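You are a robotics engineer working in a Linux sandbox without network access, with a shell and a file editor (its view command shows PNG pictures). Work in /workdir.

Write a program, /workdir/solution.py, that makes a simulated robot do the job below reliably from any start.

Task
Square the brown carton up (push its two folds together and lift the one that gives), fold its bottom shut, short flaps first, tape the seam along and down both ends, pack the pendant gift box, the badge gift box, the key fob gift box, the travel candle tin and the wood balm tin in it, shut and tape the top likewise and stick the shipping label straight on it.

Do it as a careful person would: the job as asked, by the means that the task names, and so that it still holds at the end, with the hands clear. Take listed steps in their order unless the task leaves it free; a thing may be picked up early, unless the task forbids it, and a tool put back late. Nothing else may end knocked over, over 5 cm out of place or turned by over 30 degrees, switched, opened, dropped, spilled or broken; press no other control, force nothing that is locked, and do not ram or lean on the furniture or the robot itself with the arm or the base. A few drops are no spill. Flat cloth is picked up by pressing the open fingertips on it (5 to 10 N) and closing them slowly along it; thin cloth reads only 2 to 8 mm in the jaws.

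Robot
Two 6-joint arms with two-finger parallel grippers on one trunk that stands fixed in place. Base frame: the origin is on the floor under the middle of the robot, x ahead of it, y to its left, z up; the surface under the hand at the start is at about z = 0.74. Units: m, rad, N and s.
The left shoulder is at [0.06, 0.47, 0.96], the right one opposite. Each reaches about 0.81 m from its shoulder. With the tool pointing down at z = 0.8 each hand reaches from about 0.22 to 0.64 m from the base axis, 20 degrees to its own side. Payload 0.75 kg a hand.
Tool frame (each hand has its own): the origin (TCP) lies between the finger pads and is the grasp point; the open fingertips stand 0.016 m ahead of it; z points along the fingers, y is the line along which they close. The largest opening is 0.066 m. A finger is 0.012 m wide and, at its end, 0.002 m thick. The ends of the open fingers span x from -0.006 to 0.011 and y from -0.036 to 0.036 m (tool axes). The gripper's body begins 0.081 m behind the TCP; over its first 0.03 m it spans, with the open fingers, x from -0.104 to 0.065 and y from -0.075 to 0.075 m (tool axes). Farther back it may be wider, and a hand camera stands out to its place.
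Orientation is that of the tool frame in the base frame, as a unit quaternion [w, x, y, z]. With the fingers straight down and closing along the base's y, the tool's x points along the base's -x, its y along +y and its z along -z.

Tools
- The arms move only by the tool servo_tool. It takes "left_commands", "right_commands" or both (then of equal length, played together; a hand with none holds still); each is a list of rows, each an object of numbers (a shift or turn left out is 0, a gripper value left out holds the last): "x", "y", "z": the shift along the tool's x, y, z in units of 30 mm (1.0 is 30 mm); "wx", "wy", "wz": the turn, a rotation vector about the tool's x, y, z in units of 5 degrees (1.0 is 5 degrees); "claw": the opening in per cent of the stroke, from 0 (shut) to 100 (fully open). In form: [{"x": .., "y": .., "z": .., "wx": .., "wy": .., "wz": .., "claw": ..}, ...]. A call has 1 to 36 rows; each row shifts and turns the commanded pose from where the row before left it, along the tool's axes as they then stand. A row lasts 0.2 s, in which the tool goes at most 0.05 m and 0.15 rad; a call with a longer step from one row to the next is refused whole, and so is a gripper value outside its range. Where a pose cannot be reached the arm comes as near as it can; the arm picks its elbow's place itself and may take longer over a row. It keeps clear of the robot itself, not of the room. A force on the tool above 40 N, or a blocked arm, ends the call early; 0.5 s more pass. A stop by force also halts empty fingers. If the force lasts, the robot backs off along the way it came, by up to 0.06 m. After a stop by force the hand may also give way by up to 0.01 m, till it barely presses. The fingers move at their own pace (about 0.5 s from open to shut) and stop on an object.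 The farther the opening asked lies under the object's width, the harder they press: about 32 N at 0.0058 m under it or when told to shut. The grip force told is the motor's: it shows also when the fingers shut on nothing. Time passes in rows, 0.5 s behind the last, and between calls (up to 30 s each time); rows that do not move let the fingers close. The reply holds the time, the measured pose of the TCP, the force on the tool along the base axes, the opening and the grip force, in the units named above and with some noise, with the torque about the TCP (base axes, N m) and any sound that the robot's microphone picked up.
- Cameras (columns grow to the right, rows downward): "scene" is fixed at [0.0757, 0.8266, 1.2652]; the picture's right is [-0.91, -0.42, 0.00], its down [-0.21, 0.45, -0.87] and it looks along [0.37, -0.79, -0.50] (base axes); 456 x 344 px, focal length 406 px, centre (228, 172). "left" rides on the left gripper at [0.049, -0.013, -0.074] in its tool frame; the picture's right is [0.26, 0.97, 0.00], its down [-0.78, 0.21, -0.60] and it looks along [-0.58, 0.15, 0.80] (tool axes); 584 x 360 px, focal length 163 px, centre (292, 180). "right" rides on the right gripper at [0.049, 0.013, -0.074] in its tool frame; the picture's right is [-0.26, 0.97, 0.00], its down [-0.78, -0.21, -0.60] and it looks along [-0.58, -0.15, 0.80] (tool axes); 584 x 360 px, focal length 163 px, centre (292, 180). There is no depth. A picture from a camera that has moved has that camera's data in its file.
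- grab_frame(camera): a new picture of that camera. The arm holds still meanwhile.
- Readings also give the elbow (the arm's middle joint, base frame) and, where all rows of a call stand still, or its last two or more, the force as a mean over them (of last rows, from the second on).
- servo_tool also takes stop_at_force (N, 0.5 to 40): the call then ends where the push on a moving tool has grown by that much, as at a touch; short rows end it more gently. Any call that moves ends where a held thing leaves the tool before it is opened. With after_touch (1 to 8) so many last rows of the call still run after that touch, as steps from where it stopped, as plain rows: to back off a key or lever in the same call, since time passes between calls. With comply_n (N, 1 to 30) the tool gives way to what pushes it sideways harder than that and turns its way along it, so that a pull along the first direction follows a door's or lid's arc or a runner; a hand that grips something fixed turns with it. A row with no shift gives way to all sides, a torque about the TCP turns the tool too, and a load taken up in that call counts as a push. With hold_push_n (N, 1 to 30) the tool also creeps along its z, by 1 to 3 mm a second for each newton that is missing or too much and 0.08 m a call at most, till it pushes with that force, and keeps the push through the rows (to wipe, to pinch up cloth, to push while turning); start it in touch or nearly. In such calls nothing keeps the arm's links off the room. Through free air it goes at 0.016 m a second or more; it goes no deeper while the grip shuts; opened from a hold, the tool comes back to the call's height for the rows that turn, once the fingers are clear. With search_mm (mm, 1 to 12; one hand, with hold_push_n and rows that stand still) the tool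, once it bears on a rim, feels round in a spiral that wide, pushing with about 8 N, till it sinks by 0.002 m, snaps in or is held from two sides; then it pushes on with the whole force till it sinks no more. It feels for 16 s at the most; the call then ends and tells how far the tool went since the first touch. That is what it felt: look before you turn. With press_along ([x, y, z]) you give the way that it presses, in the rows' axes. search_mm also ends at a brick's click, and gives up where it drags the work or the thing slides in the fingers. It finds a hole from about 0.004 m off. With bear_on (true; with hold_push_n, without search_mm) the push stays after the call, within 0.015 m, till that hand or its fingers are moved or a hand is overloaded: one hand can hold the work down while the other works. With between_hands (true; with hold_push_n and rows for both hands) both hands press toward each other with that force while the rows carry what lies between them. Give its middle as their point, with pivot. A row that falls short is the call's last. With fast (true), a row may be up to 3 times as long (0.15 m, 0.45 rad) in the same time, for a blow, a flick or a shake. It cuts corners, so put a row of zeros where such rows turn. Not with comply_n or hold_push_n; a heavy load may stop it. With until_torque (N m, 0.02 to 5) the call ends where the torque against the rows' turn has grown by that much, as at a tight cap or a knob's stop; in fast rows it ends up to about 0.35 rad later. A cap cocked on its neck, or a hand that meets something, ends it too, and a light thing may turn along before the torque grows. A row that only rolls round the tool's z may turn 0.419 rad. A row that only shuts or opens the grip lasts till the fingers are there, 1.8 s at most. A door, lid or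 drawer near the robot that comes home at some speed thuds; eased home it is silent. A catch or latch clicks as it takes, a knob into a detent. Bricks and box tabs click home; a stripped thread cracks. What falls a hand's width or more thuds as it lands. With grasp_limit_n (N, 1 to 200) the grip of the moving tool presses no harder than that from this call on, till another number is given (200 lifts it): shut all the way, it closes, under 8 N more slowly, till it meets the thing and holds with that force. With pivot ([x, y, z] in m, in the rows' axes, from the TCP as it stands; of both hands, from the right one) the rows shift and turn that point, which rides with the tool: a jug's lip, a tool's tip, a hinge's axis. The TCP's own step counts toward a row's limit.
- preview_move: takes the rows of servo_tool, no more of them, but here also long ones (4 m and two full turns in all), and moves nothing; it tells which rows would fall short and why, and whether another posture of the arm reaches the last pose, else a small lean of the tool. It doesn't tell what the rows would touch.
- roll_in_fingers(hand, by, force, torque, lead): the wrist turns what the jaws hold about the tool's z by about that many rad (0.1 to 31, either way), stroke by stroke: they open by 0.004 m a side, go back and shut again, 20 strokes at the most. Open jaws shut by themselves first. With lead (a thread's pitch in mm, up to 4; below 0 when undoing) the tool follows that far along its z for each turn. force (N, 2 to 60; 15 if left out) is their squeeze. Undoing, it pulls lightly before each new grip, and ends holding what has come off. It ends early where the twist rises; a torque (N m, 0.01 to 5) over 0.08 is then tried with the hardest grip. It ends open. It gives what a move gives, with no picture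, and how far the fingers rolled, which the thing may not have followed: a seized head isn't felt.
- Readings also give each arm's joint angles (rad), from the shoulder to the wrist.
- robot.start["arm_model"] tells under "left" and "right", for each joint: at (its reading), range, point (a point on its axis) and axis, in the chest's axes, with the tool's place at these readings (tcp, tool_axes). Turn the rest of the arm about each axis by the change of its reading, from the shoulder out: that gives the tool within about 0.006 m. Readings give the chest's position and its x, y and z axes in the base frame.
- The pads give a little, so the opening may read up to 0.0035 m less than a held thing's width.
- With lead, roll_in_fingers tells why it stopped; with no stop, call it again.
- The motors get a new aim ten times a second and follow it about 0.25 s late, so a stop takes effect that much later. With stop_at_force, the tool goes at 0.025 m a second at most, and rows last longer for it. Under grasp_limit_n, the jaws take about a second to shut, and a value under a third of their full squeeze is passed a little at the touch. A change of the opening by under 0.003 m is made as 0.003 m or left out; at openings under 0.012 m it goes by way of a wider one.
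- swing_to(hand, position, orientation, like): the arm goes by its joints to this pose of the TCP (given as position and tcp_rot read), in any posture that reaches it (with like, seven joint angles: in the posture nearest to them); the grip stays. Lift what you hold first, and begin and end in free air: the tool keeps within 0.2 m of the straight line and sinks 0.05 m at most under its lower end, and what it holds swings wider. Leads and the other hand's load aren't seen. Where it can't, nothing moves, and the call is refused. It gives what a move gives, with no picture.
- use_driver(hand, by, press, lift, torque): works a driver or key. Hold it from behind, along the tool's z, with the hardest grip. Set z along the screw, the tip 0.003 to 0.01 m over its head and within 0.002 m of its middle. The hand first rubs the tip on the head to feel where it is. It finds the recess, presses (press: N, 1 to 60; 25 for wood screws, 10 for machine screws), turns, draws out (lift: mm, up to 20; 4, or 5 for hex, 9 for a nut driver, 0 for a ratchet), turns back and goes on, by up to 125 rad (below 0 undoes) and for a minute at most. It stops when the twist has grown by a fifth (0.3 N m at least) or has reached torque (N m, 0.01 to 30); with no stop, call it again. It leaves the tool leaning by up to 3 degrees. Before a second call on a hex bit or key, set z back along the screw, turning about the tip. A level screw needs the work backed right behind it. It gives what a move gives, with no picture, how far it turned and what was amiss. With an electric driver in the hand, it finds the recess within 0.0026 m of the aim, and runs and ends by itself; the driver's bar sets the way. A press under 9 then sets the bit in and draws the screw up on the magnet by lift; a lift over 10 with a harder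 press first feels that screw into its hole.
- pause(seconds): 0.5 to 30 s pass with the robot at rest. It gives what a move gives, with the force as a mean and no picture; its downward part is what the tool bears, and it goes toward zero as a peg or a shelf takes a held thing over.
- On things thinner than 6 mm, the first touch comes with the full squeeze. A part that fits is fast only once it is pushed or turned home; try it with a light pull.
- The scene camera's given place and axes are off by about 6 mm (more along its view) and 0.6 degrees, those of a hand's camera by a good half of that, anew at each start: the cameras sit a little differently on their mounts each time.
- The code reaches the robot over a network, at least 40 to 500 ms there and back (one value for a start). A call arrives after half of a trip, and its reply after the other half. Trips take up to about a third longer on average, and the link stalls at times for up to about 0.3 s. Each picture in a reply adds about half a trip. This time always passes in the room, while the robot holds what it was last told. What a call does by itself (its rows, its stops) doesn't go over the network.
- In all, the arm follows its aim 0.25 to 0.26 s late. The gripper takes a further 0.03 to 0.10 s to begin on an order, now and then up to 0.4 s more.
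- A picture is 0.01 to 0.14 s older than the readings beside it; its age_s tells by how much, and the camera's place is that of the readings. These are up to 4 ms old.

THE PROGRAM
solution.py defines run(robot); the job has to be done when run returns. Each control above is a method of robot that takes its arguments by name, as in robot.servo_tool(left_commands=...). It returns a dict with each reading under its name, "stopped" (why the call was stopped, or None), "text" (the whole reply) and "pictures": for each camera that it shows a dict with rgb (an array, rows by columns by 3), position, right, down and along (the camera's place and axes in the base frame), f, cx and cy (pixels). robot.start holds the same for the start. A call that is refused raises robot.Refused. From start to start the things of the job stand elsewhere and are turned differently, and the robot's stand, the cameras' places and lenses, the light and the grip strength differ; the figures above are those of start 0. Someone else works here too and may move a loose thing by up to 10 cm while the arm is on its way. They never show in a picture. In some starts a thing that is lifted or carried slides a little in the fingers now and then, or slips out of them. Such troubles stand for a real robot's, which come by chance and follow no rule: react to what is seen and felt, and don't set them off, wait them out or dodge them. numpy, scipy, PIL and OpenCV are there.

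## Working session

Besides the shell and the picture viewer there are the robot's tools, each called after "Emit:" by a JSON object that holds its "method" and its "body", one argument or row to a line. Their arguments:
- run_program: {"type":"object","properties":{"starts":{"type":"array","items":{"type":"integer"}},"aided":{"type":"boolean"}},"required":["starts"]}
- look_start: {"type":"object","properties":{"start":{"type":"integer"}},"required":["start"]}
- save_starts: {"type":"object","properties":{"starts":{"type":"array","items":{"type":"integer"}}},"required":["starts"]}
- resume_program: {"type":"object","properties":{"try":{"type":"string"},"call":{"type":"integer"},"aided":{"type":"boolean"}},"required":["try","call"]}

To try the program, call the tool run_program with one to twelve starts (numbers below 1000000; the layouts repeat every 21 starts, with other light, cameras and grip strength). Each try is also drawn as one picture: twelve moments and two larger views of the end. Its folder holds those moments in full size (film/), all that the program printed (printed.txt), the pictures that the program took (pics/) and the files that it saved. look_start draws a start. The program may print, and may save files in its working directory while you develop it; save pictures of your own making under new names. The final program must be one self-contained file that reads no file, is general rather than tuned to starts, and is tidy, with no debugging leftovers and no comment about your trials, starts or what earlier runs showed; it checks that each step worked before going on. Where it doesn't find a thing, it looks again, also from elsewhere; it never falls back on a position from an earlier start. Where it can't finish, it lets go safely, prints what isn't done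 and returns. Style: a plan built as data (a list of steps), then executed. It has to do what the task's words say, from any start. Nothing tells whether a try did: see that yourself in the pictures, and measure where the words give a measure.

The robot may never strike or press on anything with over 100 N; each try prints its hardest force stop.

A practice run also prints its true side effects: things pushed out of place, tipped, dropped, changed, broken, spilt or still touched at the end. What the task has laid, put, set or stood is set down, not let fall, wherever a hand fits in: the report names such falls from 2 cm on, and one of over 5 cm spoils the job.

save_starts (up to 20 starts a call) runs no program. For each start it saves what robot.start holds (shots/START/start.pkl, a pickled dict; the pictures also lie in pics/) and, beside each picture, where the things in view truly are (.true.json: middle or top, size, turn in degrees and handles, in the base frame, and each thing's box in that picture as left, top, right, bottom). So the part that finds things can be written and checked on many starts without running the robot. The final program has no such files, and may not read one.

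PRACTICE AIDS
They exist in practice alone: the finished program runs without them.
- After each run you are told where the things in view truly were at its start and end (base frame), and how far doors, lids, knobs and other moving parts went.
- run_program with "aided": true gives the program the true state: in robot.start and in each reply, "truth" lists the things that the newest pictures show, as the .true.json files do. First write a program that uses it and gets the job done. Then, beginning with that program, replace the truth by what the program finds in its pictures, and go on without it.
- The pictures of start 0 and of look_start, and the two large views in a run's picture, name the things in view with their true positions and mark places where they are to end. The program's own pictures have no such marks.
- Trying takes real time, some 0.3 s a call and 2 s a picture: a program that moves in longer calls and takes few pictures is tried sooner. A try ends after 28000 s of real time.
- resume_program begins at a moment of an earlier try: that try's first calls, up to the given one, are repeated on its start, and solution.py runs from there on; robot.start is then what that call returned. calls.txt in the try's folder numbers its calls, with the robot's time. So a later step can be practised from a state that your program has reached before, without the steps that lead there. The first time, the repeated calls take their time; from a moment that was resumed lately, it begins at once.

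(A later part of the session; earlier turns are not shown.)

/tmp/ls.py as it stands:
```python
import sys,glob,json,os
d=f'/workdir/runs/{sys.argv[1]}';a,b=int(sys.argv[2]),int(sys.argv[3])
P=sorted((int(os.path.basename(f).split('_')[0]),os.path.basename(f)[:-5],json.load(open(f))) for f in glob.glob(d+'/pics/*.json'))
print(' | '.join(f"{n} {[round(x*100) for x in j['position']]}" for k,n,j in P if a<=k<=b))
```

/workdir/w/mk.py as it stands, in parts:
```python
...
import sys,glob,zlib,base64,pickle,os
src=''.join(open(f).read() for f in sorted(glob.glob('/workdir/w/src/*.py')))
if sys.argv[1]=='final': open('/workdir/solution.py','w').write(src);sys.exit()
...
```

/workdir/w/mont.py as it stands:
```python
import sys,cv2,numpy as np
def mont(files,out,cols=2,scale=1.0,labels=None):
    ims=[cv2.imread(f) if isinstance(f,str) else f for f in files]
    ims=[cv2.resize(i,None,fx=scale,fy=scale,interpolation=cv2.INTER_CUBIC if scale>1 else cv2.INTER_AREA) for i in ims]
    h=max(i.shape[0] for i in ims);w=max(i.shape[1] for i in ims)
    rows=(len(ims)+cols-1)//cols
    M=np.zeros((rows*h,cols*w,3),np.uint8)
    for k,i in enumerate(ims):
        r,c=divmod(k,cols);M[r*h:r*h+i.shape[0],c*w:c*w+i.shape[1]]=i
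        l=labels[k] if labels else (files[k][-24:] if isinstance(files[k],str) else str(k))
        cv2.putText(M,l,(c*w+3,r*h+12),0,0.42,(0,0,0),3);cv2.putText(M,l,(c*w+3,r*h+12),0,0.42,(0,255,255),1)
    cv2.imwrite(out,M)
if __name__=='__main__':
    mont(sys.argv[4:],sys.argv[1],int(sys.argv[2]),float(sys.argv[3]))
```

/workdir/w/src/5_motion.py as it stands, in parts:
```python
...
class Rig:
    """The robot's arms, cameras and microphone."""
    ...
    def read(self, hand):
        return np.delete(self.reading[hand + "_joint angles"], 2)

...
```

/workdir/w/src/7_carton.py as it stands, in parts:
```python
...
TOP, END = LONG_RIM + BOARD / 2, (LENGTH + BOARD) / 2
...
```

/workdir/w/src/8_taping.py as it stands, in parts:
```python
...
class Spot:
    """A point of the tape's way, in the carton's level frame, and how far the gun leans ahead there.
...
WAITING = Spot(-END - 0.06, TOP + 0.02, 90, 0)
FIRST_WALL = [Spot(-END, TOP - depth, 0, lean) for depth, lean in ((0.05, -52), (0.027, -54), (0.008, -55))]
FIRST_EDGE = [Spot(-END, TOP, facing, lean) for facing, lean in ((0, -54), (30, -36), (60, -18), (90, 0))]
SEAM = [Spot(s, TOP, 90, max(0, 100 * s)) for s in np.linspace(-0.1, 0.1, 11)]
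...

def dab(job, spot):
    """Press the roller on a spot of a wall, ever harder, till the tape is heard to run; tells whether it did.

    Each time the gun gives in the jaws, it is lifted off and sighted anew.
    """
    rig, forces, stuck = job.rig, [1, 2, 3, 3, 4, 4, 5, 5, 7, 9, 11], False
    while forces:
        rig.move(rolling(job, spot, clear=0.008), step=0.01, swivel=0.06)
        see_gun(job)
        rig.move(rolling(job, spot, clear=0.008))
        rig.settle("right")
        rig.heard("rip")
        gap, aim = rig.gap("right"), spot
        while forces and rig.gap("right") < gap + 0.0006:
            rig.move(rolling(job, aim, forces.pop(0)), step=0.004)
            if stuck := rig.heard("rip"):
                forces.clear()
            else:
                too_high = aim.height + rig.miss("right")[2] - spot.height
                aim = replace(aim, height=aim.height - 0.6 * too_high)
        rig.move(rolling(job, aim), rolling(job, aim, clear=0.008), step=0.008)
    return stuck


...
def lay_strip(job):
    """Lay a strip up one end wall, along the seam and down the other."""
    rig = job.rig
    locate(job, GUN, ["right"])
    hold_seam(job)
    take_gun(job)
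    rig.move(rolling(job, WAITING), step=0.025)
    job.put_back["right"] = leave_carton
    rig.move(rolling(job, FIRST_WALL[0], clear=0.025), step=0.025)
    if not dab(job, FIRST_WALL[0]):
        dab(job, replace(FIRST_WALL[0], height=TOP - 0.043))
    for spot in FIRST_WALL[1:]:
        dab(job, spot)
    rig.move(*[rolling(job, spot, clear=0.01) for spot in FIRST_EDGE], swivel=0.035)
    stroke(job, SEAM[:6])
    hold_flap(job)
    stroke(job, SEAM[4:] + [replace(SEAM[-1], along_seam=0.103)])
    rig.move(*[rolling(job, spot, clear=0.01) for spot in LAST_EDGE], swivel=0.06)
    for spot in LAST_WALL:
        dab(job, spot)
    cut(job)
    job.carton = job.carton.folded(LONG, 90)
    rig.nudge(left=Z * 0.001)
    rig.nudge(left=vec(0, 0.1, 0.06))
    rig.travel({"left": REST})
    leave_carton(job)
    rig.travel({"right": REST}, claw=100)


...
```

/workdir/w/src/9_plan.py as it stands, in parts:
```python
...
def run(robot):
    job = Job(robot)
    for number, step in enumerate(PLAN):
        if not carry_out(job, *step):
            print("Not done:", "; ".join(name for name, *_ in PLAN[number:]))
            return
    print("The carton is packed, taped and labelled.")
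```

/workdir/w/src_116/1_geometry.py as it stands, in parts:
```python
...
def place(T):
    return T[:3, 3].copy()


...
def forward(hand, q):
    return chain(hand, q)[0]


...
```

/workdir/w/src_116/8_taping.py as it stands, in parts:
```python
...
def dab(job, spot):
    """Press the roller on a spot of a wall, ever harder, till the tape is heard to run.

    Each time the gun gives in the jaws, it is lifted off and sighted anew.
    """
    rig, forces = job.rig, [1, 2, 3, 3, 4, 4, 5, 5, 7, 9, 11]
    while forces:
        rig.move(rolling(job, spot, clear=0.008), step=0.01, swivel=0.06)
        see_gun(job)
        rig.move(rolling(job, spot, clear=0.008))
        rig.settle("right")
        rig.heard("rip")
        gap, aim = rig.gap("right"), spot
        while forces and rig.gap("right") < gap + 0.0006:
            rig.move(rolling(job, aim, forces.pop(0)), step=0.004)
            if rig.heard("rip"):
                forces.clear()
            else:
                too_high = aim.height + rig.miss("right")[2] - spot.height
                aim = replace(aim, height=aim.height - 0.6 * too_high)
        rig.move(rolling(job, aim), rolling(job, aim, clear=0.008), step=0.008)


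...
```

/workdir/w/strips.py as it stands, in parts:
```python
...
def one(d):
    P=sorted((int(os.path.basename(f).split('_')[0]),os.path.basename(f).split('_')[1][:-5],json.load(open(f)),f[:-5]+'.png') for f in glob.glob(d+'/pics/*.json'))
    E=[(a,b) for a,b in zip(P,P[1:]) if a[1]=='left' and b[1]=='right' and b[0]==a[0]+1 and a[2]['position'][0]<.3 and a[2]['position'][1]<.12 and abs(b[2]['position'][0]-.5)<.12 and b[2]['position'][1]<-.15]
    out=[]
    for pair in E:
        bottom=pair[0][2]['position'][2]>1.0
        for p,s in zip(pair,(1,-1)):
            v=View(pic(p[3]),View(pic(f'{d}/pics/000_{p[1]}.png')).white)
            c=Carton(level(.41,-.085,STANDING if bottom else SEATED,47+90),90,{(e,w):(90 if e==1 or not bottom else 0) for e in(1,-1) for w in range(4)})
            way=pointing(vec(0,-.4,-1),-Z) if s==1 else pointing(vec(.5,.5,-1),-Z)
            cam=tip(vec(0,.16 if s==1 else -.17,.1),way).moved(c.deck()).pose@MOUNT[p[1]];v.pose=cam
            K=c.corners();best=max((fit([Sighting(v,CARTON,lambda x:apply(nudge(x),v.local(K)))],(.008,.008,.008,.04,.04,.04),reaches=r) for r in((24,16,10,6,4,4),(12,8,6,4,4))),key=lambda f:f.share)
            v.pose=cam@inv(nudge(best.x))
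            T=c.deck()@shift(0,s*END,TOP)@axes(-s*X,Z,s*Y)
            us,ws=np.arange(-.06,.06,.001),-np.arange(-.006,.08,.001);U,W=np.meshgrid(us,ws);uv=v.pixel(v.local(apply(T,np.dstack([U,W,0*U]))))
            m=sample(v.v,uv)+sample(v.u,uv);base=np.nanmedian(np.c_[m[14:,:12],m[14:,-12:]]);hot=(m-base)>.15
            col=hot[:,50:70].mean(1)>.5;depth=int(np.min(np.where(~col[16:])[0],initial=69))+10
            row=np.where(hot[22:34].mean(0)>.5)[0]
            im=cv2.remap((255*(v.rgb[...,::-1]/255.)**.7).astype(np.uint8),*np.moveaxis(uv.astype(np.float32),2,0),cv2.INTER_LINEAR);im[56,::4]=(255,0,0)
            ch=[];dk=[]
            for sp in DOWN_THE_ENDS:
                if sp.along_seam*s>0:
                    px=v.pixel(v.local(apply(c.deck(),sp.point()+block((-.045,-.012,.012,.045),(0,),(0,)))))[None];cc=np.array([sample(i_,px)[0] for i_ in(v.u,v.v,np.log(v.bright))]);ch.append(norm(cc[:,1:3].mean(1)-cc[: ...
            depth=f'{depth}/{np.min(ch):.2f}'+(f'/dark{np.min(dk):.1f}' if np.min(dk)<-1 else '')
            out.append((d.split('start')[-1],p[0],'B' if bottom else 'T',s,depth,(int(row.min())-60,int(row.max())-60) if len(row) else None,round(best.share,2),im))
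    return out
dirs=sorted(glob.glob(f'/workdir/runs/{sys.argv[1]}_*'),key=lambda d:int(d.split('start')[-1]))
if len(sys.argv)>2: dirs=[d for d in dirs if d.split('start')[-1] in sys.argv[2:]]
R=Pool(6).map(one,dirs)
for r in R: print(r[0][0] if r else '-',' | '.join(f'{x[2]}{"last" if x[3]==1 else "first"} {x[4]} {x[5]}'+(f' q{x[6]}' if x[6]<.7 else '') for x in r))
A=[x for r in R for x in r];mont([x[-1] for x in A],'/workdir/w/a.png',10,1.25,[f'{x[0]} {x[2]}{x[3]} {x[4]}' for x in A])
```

View /workdir/w/a.png

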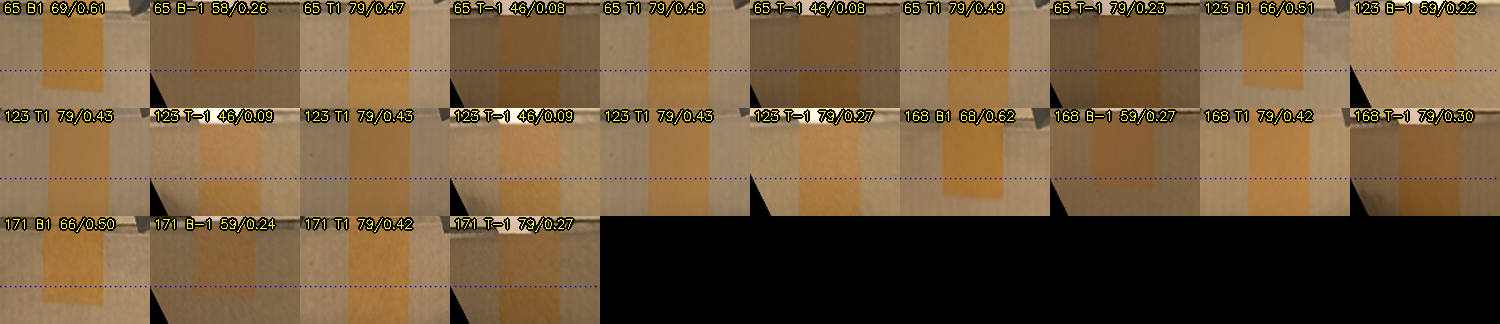

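```bash
cd /workdir; python3 /tmp/ls.py 110_start65 680 720; cat > /tmp/z.py <<'E'
exec(open('/workdir/w/lib.py').read())
ims=[];L=[]
for a in sys.argv[1:]:
    d,n=a.split(':');im=cv2.imread(f'/workdir/runs/{d}/pics/{n}_right.png')[:170,230:430].astype(np.float32)
    b=cv2.GaussianBlur(im,(0,0),.6)+6;m=np.log(b[...,2]/b[...,0]);m=np.clip((m-np.median(m[40:70,110:140])+.15)/.6,0,1)
    ims+=[cv2.applyColorMap((m*255).astype(np.uint8),2)];L+=[a]
mont(ims,'/workdir/w/a.png',3,2.5,L)
E
```

```text
685_right [50, -28, 108] | 687_right [47, -38, 100] | 690_right [42, -30, 86] | 696_left [31, 17, 113] | 697_right [30, -29, 111] | 699_left [22, 5, 96] | 700_right [52, -30, 94] | 703_left [54, 25, 96] | 708_left [53, 21, 93] | 719_right [30, -29, 112] | 720_scene [7, 117, 126]
```

```bash
cd /workdir; python3 /tmp/ls.py 118_start65 250 330 | tr '|' '\n' | grep "5[1-4], -2[7-9], 10[0-3]"; python3 /tmp/ls.py 118_start65 860 920 | tr '|' '\n' | grep "5[1-4], -2[7-9], 9"; python3 /tmp/z.py 110_start65:700 118_start65:743 118_start123:745 $(python3 /tmp/ls.py 118_start65 250 920 | tr '|' '\n' | grep "right .5[1-4], -2[7-9], \(9[3-5]\|10[0-3]\)" | sed -n '1p;$p' | awk '{split($1,a,"_");print "118_start65:"a[1]}') 116_start159:326
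```

```text
 890_right [53, -29, 94] 
```

View /workdir/w/a.png

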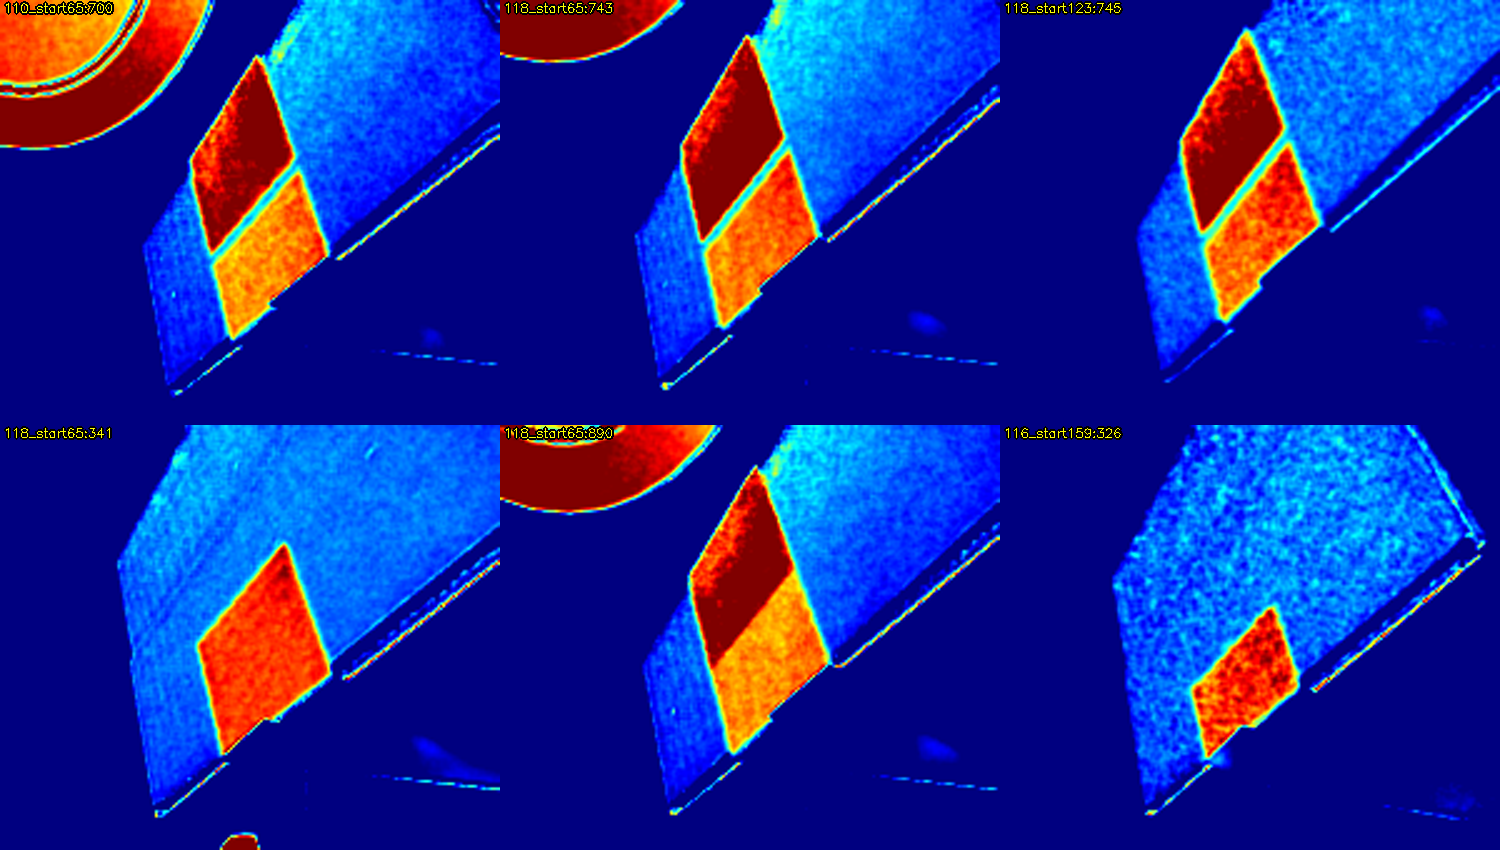

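```bash
cd /workdir; cat > /tmp/z2.py <<'E'
src=open('/workdir/w/strips.py').read()
src=src.replace("ws=np.arange(-.06,.06,.001),-np.arange(-.006,.08,.001)","ws=np.arange(-.06,.06,.001),-np.arange(-.006,.11,.001)")
src=src.replace("            ch=[];dk=[]","            top=np.nanmedian(m[16:36,50:70]);im=cv2.applyColorMap(np.clip(np.nan_to_num(m-top)/.3*128+128,0,255).astype(np.uint8),2)[:,20:100];im[6::10,:4]=255\n            ch=[];dk=[]")
src=src.replace("for r in R: print(","for r in []: print(").replace("A=[x for r in R for x in r]","A=[x for r in R for x in r if x[3]==1]").replace("10,1.25,[f'{x[0]} {x[2]}{x[3]} {x[4]}'","12,1.55,[f'{x[0]} {x[2]}'").replace("glob.glob(f'/workdir/runs/{sys.argv[1]}_*')","glob.glob('/workdir/runs/11[68]_*')")
exec(src)
E
OMP_NUM_THREADS=1 timeout 400 python3 /tmp/z2.py 116
```

```text
(no output)
```

View /workdir/w/a.png

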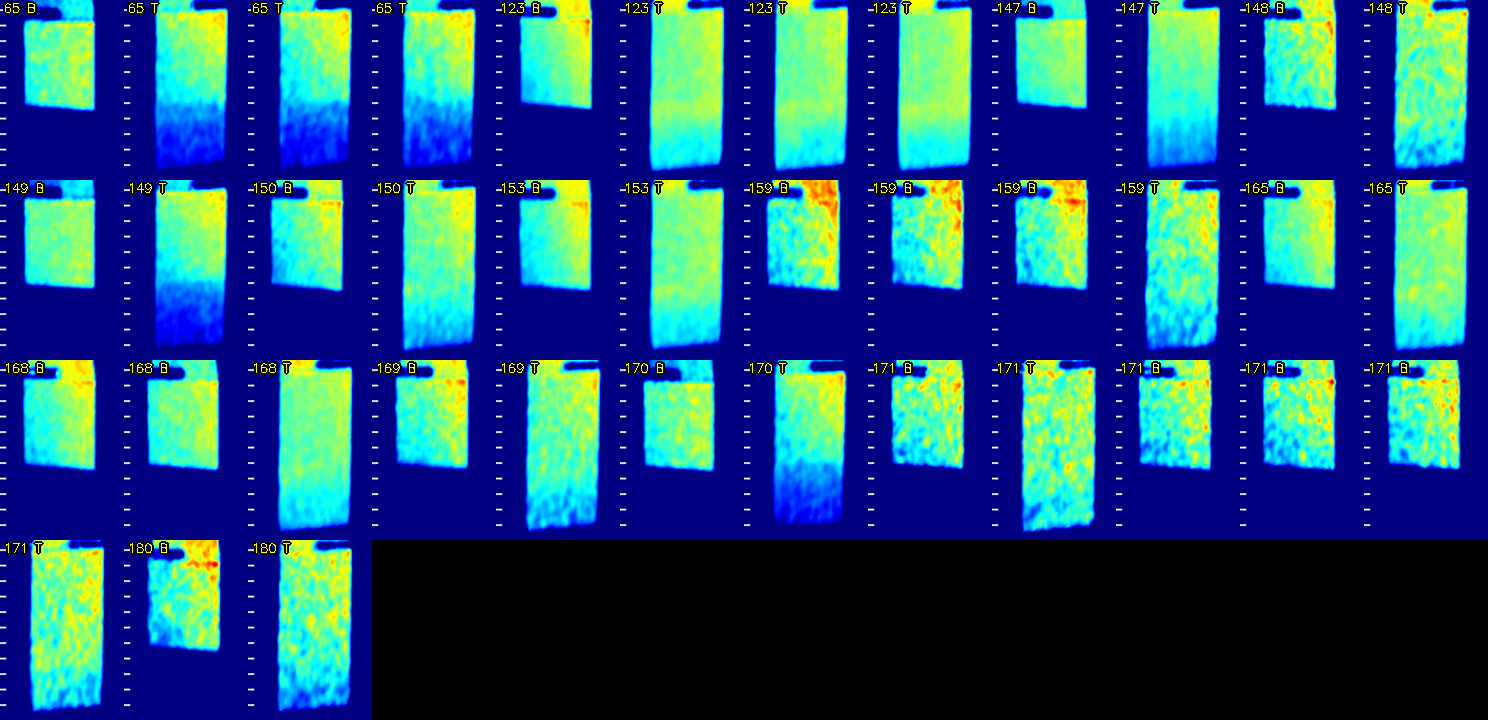

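```bash
cd /workdir; python3 - <<'E'
def edit(p,*pairs):
    p='/workdir/w/src/'+p;s=open(p).read()
    for a,b in pairs:
        assert a in s,a
        s=s.replace(a,b)
    open(p,'w').write(s)
edit('8_taping.py',
("FIRST_WALL = [Spot(-END, TOP - depth, 0, lean) for depth, lean in ((0.05, -52), (0.027, -54), (0.008, -55))]",
"FIRST_WALL = [Spot(-END, TOP - depth, 0, lean)\n              for depth, lean in ((0.051, -52), (0.042, -52), (0.026, -54), (0.008, -55))]"),
("def dab(job, spot):","def dab(job, spot, hardest=11):"),
("till the tape is heard to run; tells whether it did.","till the tape is heard to run."),
("    rig, forces, stuck = job.rig, [1, 2, 3, 3, 4, 4, 5, 5, 7, 9, 11], False\n","    rig, forces = job.rig, [force for force in (1, 2, 3, 3, 4, 4, 5, 5, 7, 9, 11) if force <= hardest]\n"),
('if stuck := rig.heard("rip"):','if rig.heard("rip"):'),
("    return stuck\n",""),
('''    if not dab(job, FIRST_WALL[0]):
        dab(job, replace(FIRST_WALL[0], height=TOP - 0.043))
    for spot in FIRST_WALL[1:]:
        dab(job, spot)
''','''    for spot, hardest in zip(FIRST_WALL, (11, 5, 11, 11)):
        dab(job, spot, hardest)
'''),
('''    """Lay a strip up one end wall, along the seam and down the other."""
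''','''    """Lay a strip up one end wall, along the seam and down the other.

    The roller's height is unsure by some millimetres, so the strip's start gets a second, lighter dab.
    """
'''))
E
cat > /tmp/dabdbg.py <<'E'
_dab=dab;_heard=Rig.heard;LASTRIP=[0]
def heard(self,s):
    r=_heard(self,s)
    if r and s=='rip': LASTRIP[0]=1
    return r
Rig.heard=heard
def dab(job,spot,*a):
    job.rig.heard('rip');LASTRIP[0]=0;n=len(job.rig.robot.log);_dab(job,spot,*a)
    e=[e for e in job.rig.robot.log[n:] if e['h']=='right' and norm(e['push'])>.5][-1];m=place(forward('right',e['got']))[2]-place(forward('right',e['q']))[2]
    print(' d%.0f:%.0f/f%.0f%s'%((TOP-spot.height)*1e3,(TOP-spot.height-m)*1e3,norm(e['push']),'' if LASTRIP[0] else 'X'),end='')
AFTER=False
E
python3 w/mk.py 17 < /tmp/dabdbg.py
```

```text
(no output)
```

Emit:
{"method": "run_program", "body": {
  "starts": [65,123,171,159],
  "aided": true
}}

```text
start 65: the program ran to its end; ended at 1017 s after 688 calls; force stops 0; side effects: none; picture: runs/119_start65/film.png
truly, at the start (base frame, m): brown carton middle [0.48, 0.103, 0.742], turned -115.0 degrees; pendant gift box middle [0.355, 0.309, 0.753], turned -100.0 degrees; brown carton inside top [0.44, 0.122, 0.818], turned -115.0 degrees; badge gift box middle [0.441, 0.414, 0.756], turned -115.0 degrees; key fob gift box middle [0.484, 0.3, 0.751], turned -106.0 degrees; travel candle tin middle [0.577, 0.385, 0.759], turned -77.0 degrees; shipping label middle [0.675, 0.254, 0.815], turned -87.0 degrees; brown carton back bottom flap middle [0.336, 0.005, 0.751], turned to 0.0 degrees (shut 90.0, open 0.0); brown carton right bottom flap middle [0.324, -0.028, 0.744], turned to -0.0 degrees (shut 90.0, open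 0.0); brown carton back wall middle [0.416, -0.033, 0.751], turned to 178.0 degrees (shut 90.0, open 0.0); brown carton left bottom flap middle [0.419, 0.171, 0.748], turned to 0.0 degrees (shut 90.0, open 0.0); brown carton back top flap middle [0.496, -0.071, 0.751], turned to 0.0 degrees (shut 90.0, open 0.0); brown carton front bottom flap middle [0.4, 0.141, 0.742], turned to 0.0 degrees (shut 90.0, open 0.0); brown carton left wall middle [0.496, 0.135, 0.748], turned to 2.0 degrees (shut 90.0, open 0.0); brown carton front top flap middle [0.561, 0.065, 0.742], turned to 0.0 degrees (shut 90.0, open 0.0); brown carton left top flap middle [0.572, 0.098, 0.748], turned to 0.0 degrees (shut 90.0, open 0.0)
truly, at the end (base frame, m): brown carton middle [0.456, -0.031, 0.792], turned -43.0 degrees; shipping label middle [0.675, 0.254, 0.815], turned -87.0 degrees; brown carton back top flap middle [0.382, -0.12, 0.843], turned to 90.4 degrees (shut 90.0, open 0.0); brown carton right top flap middle [0.459, -0.141, 0.835], turned to 95.5 degrees (shut 90.0, open 0.0); brown carton back wall middle [0.356, -0.149, 0.792], turned to 92.4 degrees (shut 90.0, open 0.0); brown carton left top flap middle [0.352, -0.039, 0.835], turned to 95.8 degrees (shut 90.0, open 0.0); brown carton front top flap middle [0.43, -0.059, 0.843], turned to 90.5 degrees (shut 90.0, open 0.0); brown carton right wall middle [0.488, -0.166, 0.792], turned to 87.6 degrees (shut 90.0, open 0.0); brown carton left wall middle [0.323, -0.014, 0.792], turned to 87.6 degrees (shut 90.0, open 0.0); red tape gun middle [0.499, -0.281, 0.769], turned 7.0 degrees
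truly, parts that move: brown carton back bottom flap turns from 90 (shut) to 0 (open) degrees: 0 at the start, 0 to 90.5 on the way, 90.4 at the end; brown carton right bottom flap turns from 90 (shut) to 0 (open) degrees: -0 at the start, -0 to 172 on the way, 94 at the end; brown carton back wall turns from 90 (shut) to 0 (open) degrees: 178 at the start, 45 to 178 on the way, 92.4 at the end; brown carton left bottom flap turns from 90 (shut) to 0 (open) degrees: 0 at the start, 0 to 172 on the way, 92.1 at the end; brown carton back top flap turns from 90 (shut) to 0 (open) degrees: 0 at the start, -79.2 to 90.5 on the way, 90.4 at the end; brown carton front bottom flap turns from 90 (shut) to 0 (open) degrees: 0 at the start, 0 to 90.5 on the way, 90.2 at the end; brown carton left wall turns from 90 (shut) to 0 (open) degrees: 2 at the start, 2 to 135 on the way, 87.6 at the end; brown carton front top flap turns from 90 (shut) to 0 (open) degrees: 0 at the start, -76.8 to 90.5 on the way, 90.5 at the end
 [0] m0.99 m0.97 m0.96 [1] m1.01 [2] m0.94 [3] m0.97 [4] d51:52/f3 d42:39/f5X d26:31/f3 d8:15/f1 d7:5/f4 d26:25/f3 d44:47/f2 m0.90 [5] m0.93 [6] m0.97 [7] m0.89 [8] m0.83 [9] m0.73 I penda t 0  [10] m0.76 I badge t 0  [11] m0.78 I key f t 0  [12] m0.73 I trave t 0  [13] m0.79 I wood  t 0  [14] m0.86 [15] m0.85 [16] d51:55/f1 d42:43/f5X d26:26/f3 d8:14/f3 d7:11/f1 d26:26/f4 d44:48/f4 m0.88 [17]

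start 123: the program ran to its end; ended at 1102 s after 671 calls; force stops 0; side effects: none; picture: runs/119_start123/film.png
truly, at the start (base frame, m): brown carton middle [0.425, 0.105, 0.742], turned -90.0 degrees; pendant gift box middle [0.31, 0.295, 0.753], turned -86.0 degrees; brown carton inside top [0.38, 0.105, 0.818], turned -90.0 degrees; badge gift box middle [0.315, 0.39, 0.756], turned -96.0 degrees; key fob gift box middle [0.395, 0.3, 0.751], turned -93.0 degrees; travel candle tin middle [0.405, 0.4, 0.759], turned -90.0 degrees; wood balm tin middle [0.435, -0.39, 0.752], turned -90.0 degrees; shipping label middle [0.54, 0.34, 0.815], turned -90.0 degrees; brown carton back bottom flap middle [0.336, -0.045, 0.751], turned to 0.0 degrees (shut 90.0, open 0.0); label feeder middle [0.566, 0.34, 0.777], turned -90.0 degrees; brown carton back wall middle [0.425, -0.045, 0.751], turned to 178.0 degrees (shut 90.0, open 0.0); brown carton front bottom flap middle [0.336, 0.105, 0.742], turned to 0.0 degrees (shut 90.0, open 0.0); brown carton left bottom flap middle [0.34, 0.14, 0.748], turned to 0.0 degrees (shut 90.0, open 0.0); brown carton left wall middle [0.425, 0.14, 0.748], turned to 2.0 degrees (shut 90.0, open 0.0); brown carton back top flap middle [0.514, -0.045, 0.751], turned to 0.0 degrees (shut 90.0, open 0.0); brown carton front top flap middle [0.514, 0.105, 0.742], turned to 0.0 degrees (shut 90.0, open 0.0)
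truly, at the end (base frame, m): brown carton middle [0.462, -0.031, 0.792], turned -43.0 degrees; shipping label middle [0.54, 0.34, 0.815], turned -90.0 degrees; brown carton back top flap middle [0.387, -0.119, 0.843], turned to 90.4 degrees (shut 90.0, open 0.0); brown carton right top flap middle [0.465, -0.141, 0.834], turned to 97.8 degrees (shut 90.0, open 0.0); brown carton back wall middle [0.361, -0.147, 0.792], turned to 92.5 degrees (shut 90.0, open 0.0); brown carton left top flap middle [0.358, -0.037, 0.834], turned to 98.1 degrees (shut 90.0, open 0.0); red tape gun middle [0.45, -0.28, 0.769], turned 7.0 degrees; brown carton front top flap middle [0.435, -0.059, 0.843], turned to 90.5 degrees (shut 90.0, open 0.0); brown carton right wall middle [0.493, -0.165, 0.792], turned to 87.5 degrees (shut 90.0, open 0.0); brown carton left wall middle [0.33, -0.013, 0.792], turned to 87.5 degrees (shut 90.0, open 0.0); label feeder middle [0.566, 0.34, 0.777], turned -90.0 degrees
truly, parts that move: brown carton back bottom flap turns from 90 (shut) to 0 (open) degrees: 0 at the start, 0 to 90.5 on the way, 90.2 at the end; brown carton back wall turns from 90 (shut) to 0 (open) degrees: 178 at the start, 45 to 178 on the way, 92.5 at the end; brown carton front bottom flap turns from 90 (shut) to 0 (open) degrees: 0 at the start, 0 to 90.5 on the way, 90.2 at the end; brown carton left bottom flap turns from 90 (shut) to 0 (open) degrees: 0 at the start, 0 to 172 on the way, 93.9 at the end; brown carton left wall turns from 90 (shut) to 0 (open) degrees: 2 at the start, 2 to 135 on the way, 87.5 at the end; brown carton back top flap turns from 90 (shut) to 0 (open) degrees: 0 at the start, -81.3 to 90.5 on the way, 90.4 at the end; brown carton front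 top flap turns from 90 (shut) to 0 (open) degrees: 0 at the start, -74.3 to 90.5 on the way, 90.5 at the end; brown carton left top flap turns from 90 (shut) to 0 (open) degrees: 0 at the start, 0 to 172 on the way, 98.1 at the end
 [0] m1.00 m1.00 m0.91 [1] m0.96 [2] m0.92 [3] m0.88 [4] d51:55/f4 d42:47/f5X d26:28/f4 d8:12/f4 d7:8/f4 d26:24/f3 d44:48/f4 m0.80 [5] m0.93 [6] m0.91 [7] m0.87 [8] m0.87 [9] m0.76 I penda t 0  [10] m0.81 I badge t 0  [11] m0.79 I key f t 0  [12] m0.80 I trave t 0  [13] m0.88 I wood  t 0  [14]    # 480 STOP row 1 (right hand): the held thing left the tool; the commanded pose is no
 m0.85 [15] m0.78 [16] d51:54/f11 d42:44/f4 d26:35/f2 d8:16/f2 d7:9/f4 d26:30/f3 d44:48/f1 m0.75 [17]

start 171: the program ran to its end; ended at 1003 s after 711 calls; force stops 1, the hardest at 40 N; side effects: none; picture: runs/119_start171/film.png
truly, at the start (base frame, m): brown carton middle [0.391, 0.121, 0.742], turned -74.0 degrees; pendant gift box middle [0.346, 0.309, 0.753], turned -72.0 degrees; brown carton inside top [0.349, 0.109, 0.818], turned -74.0 degrees; badge gift box middle [0.292, 0.403, 0.756], turned -103.0 degrees; key fob gift box middle [0.441, 0.336, 0.751], turned -98.0 degrees; travel candle tin middle [0.418, 0.423, 0.759], turned -100.0 degrees; wood balm tin middle [0.551, -0.4, 0.752], turned -93.0 degrees; shipping label middle [0.555, 0.34, 0.815], turned -60.0 degrees; brown carton back bottom flap middle [0.348, -0.047, 0.751], turned to 0.0 degrees (shut 90.0, open 0.0); brown carton front bottom flap middle [0.306, 0.097, 0.742], turned to 0.0 degrees (shut 90.0, open 0.0); brown carton left bottom flap middle [0.3, 0.131, 0.748], turned to 0.0 degrees (shut 90.0, open 0.0); brown carton back wall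 middle [0.433, -0.023, 0.751], turned to 178.0 degrees (shut 90.0, open 0.0); brown carton left wall middle [0.382, 0.155, 0.748], turned to 2.0 degrees (shut 90.0, open 0.0); brown carton back top flap middle [0.518, 0.002, 0.751], turned to 0.0 degrees (shut 90.0, open 0.0); brown carton front top flap middle [0.477, 0.146, 0.742], turned to 0.0 degrees (shut 90.0, open 0.0); brown carton left top flap middle [0.463, 0.179, 0.748], turned to 0.0 degrees (shut 90.0, open 0.0)
truly, at the end (base frame, m): brown carton middle [0.451, -0.027, 0.792], turned -40.0 degrees; shipping label middle [0.555, 0.34, 0.815], turned -60.0 degrees; brown carton back top flap middle [0.381, -0.119, 0.843], turned to 90.4 degrees (shut 90.0, open 0.0); brown carton right top flap middle [0.459, -0.137, 0.834], turned to 97.3 degrees (shut 90.0, open 0.0); brown carton back wall middle [0.356, -0.148, 0.792], turned to 92.6 degrees (shut 90.0, open 0.0); brown carton left top flap middle [0.348, -0.038, 0.834], turned to 98.2 degrees (shut 90.0, open 0.0); brown carton front top flap middle [0.426, -0.056, 0.843], turned to 90.5 degrees (shut 90.0, open 0.0); red tape gun middle [0.447, -0.284, 0.769], turned 5.0 degrees; brown carton left wall middle [0.318, -0.015, 0.792], turned to 87.4 degrees (shut 90.0, open 0.0); label feeder middle [0.577, 0.353, 0.777], turned -60.0 degrees
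truly, parts that move: brown carton back bottom flap turns from 90 (shut) to 0 (open) degrees: 0 at the start, 0 to 90.5 on the way, 90 at the end; brown carton front bottom flap turns from 90 (shut) to 0 (open) degrees: 0 at the start, 0 to 90.5 on the way, 90 at the end; brown carton left bottom flap turns from 90 (shut) to 0 (open) degrees: 0 at the start, 0 to 172 on the way, 93.7 at the end; brown carton back wall turns from 90 (shut) to 0 (open) degrees: 178 at the start, 45 to 178 on the way, 92.6 at the end; brown carton left wall turns from 90 (shut) to 0 (open) degrees: 2 at the start, 2 to 135 on the way, 87.4 at the end; brown carton back top flap turns from 90 (shut) to 0 (open) degrees: 0 at the start, -82.2 to 90.6 on the way, 90.4 at the end; brown carton front top flap turns from 90 (shut) to 0 (open) degrees: 0 at the start, -75 to 90.5 on the way, 90.5 at the end; brown carton left top flap turns from 90 (shut) to 0 (open) degrees: 0 at the start, 0 to 172 on the way, 98.2 at the end
 [0] m1.05 m1.02 m0.95 [1] m1.01 [2] m0.90 [3] m0.86 [4] d51:55/f4 d42:42/f3 d26:33/f11X d8:32/f5    # 222 STOP row 5 (right hand): the force on the tool passed its limit at 40 N (the re
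 d7:8/f3 d26:24/f4 d44:49/f4 m0.90 [5] m0.90 [6] m0.85 [7] m0.89 [8] m0.88 [9] m0.81 I penda t 0  [10] m0.83 I badge t 0  [11] m0.77 I key f t 0  [12] m0.83 I trave t 0  [13] m0.86 I wood  t 0  [14]    # 508 STOP row 1 (left hand): the held thing left the tool; the commanded pose is now
    # 511 STOP row 1 (right hand): the held thing left the tool; the commanded pose is no
 m0.92 [15] m0.88 [16] d51:55/f3 d42:41/f3 d26:28/f11X d8:10/f1 d7:5/f5 d26:33/f4 d44:45/f5 m0.93 [17]

start 159: the program ran to its end; ended at 1050 s after 692 calls; force stops 0; side effects: none; picture: runs/119_start159/film.png
truly, at the start (base frame, m): brown carton middle [0.425, 0.105, 0.742], turned -90.0 degrees; pendant gift box middle [0.31, 0.295, 0.753], turned -86.0 degrees; brown carton inside top [0.38, 0.105, 0.818], turned -90.0 degrees; badge gift box middle [0.315, 0.39, 0.756], turned -96.0 degrees; key fob gift box middle [0.395, 0.3, 0.751], turned -93.0 degrees; travel candle tin middle [0.405, 0.4, 0.759], turned -90.0 degrees; wood balm tin middle [0.435, -0.39, 0.752], turned -90.0 degrees; shipping label middle [0.54, 0.34, 0.815], turned -90.0 degrees; brown carton back bottom flap middle [0.336, -0.045, 0.751], turned to 0.0 degrees (shut 90.0, open 0.0); brown carton back wall middle [0.425, -0.045, 0.751], turned to 178.0 degrees (shut 90.0, open 0.0); brown carton front bottom flap middle [0.336, 0.105, 0.742], turned to 0.0 degrees (shut 90.0, open 0.0); brown carton back top flap middle [0.514, -0.045, 0.751], turned to 0.0 degrees (shut 90.0, open 0.0); brown carton left bottom flap middle [0.34, 0.14, 0.748], turned to 0.0 degrees (shut 90.0, open 0.0); label feeder middle [0.566, 0.34, 0.777], turned -90.0 degrees; brown carton left wall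 middle [0.425, 0.14, 0.748], turned to 2.0 degrees (shut 90.0, open 0.0); brown carton front top flap middle [0.514, 0.105, 0.742], turned to 0.0 degrees (shut 90.0, open 0.0)
truly, at the end (base frame, m): brown carton middle [0.456, -0.02, 0.792], turned -41.0 degrees; shipping label middle [0.54, 0.34, 0.815], turned -90.0 degrees; brown carton back top flap middle [0.384, -0.111, 0.843], turned to 90.4 degrees (shut 90.0, open 0.0); brown carton right top flap middle [0.462, -0.13, 0.835], turned to 96.7 degrees (shut 90.0, open 0.0); brown carton back wall middle [0.359, -0.14, 0.792], turned to 92.4 degrees (shut 90.0, open 0.0); brown carton left top flap middle [0.353, -0.03, 0.834], turned to 97.8 degrees (shut 90.0, open 0.0); red tape gun middle [0.45, -0.285, 0.769], turned 4.0 degrees; brown carton front top flap middle [0.431, -0.049, 0.843], turned to 90.5 degrees (shut 90.0, open 0.0); brown carton left wall middle [0.323, -0.006, 0.792], turned to 87.6 degrees (shut 90.0, open 0.0); label feeder middle [0.566, 0.34, 0.777], turned -90.0 degrees
truly, parts that move: brown carton back bottom flap turns from 90 (shut) to 0 (open) degrees: 0 at the start, 0 to 90.6 on the way, 90 at the end; brown carton back wall turns from 90 (shut) to 0 (open) degrees: 178 at the start, 45 to 178 on the way, 92.4 at the end; brown carton front bottom flap turns from 90 (shut) to 0 (open) degrees: 0 at the start, 0 to 90.5 on the way, 90.2 at the end; brown carton back top flap turns from 90 (shut) to 0 (open) degrees: 0 at the start, -80.4 to 90.5 on the way, 90.4 at the end; brown carton left bottom flap turns from 90 (shut) to 0 (open) degrees: 0 at the start, 0 to 172 on the way, 94.3 at the end; brown carton left wall turns from 90 (shut) to 0 (open) degrees: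 2 at the start, 2 to 135 on the way, 87.6 at the end; brown carton front top flap turns from 90 (shut) to 0 (open) degrees: 0 at the start, -78.4 to 90.5 on the way, 90.5 at the end; brown carton left top flap turns from 90 (shut) to 0 (open) degrees: 0 at the start, 0 to 172 on the way, 97.8 at the end
 [0] m0.99 m0.99 m0.95 [1] m1.02 [2] m0.94 [3] m0.97 [4] d51:58/f4 d42:43/f5X d26:27/f4 d8:12/f4 d7:9/f4 d26:26/f4 d44:50/f1 m0.95 [5] m0.97 [6] m0.94 [7] m0.88 [8] m0.86 [9] m0.71 I penda t 0  [10] m0.74 I badge t 0  [11] m0.71 I key f t 0  [12] m0.76 I trave t 0  [13] m0.79 I wood  t 0  [14]    # 503 STOP row 1 (left hand): the held thing left the tool; the commanded pose is now
 m0.90 [15] m0.90 [16] d51:58/f3 d42:43/f3 d26:31/f11X d8:7/f1 d7:11/f4 d26:30/f4 d44:45/f1 m0.92 [17]
```

```bash
cd /workdir && python3 w/mk.py final </dev/null | tail -3; python3 /tmp/u.py | tail; awk 'length>120' solution.py | wc -l; wc -l solution.py; cp solution.py w/final_120.py; rm -rf w/src_120; cp -r w/src w/src_120; grep -n "truth\|open(\|pickle\|DEV\|debug" solution.py | head
```

```text
unused []
spot unused locals {'score'}
undefined {'within'}
0
1876 solution.py
```

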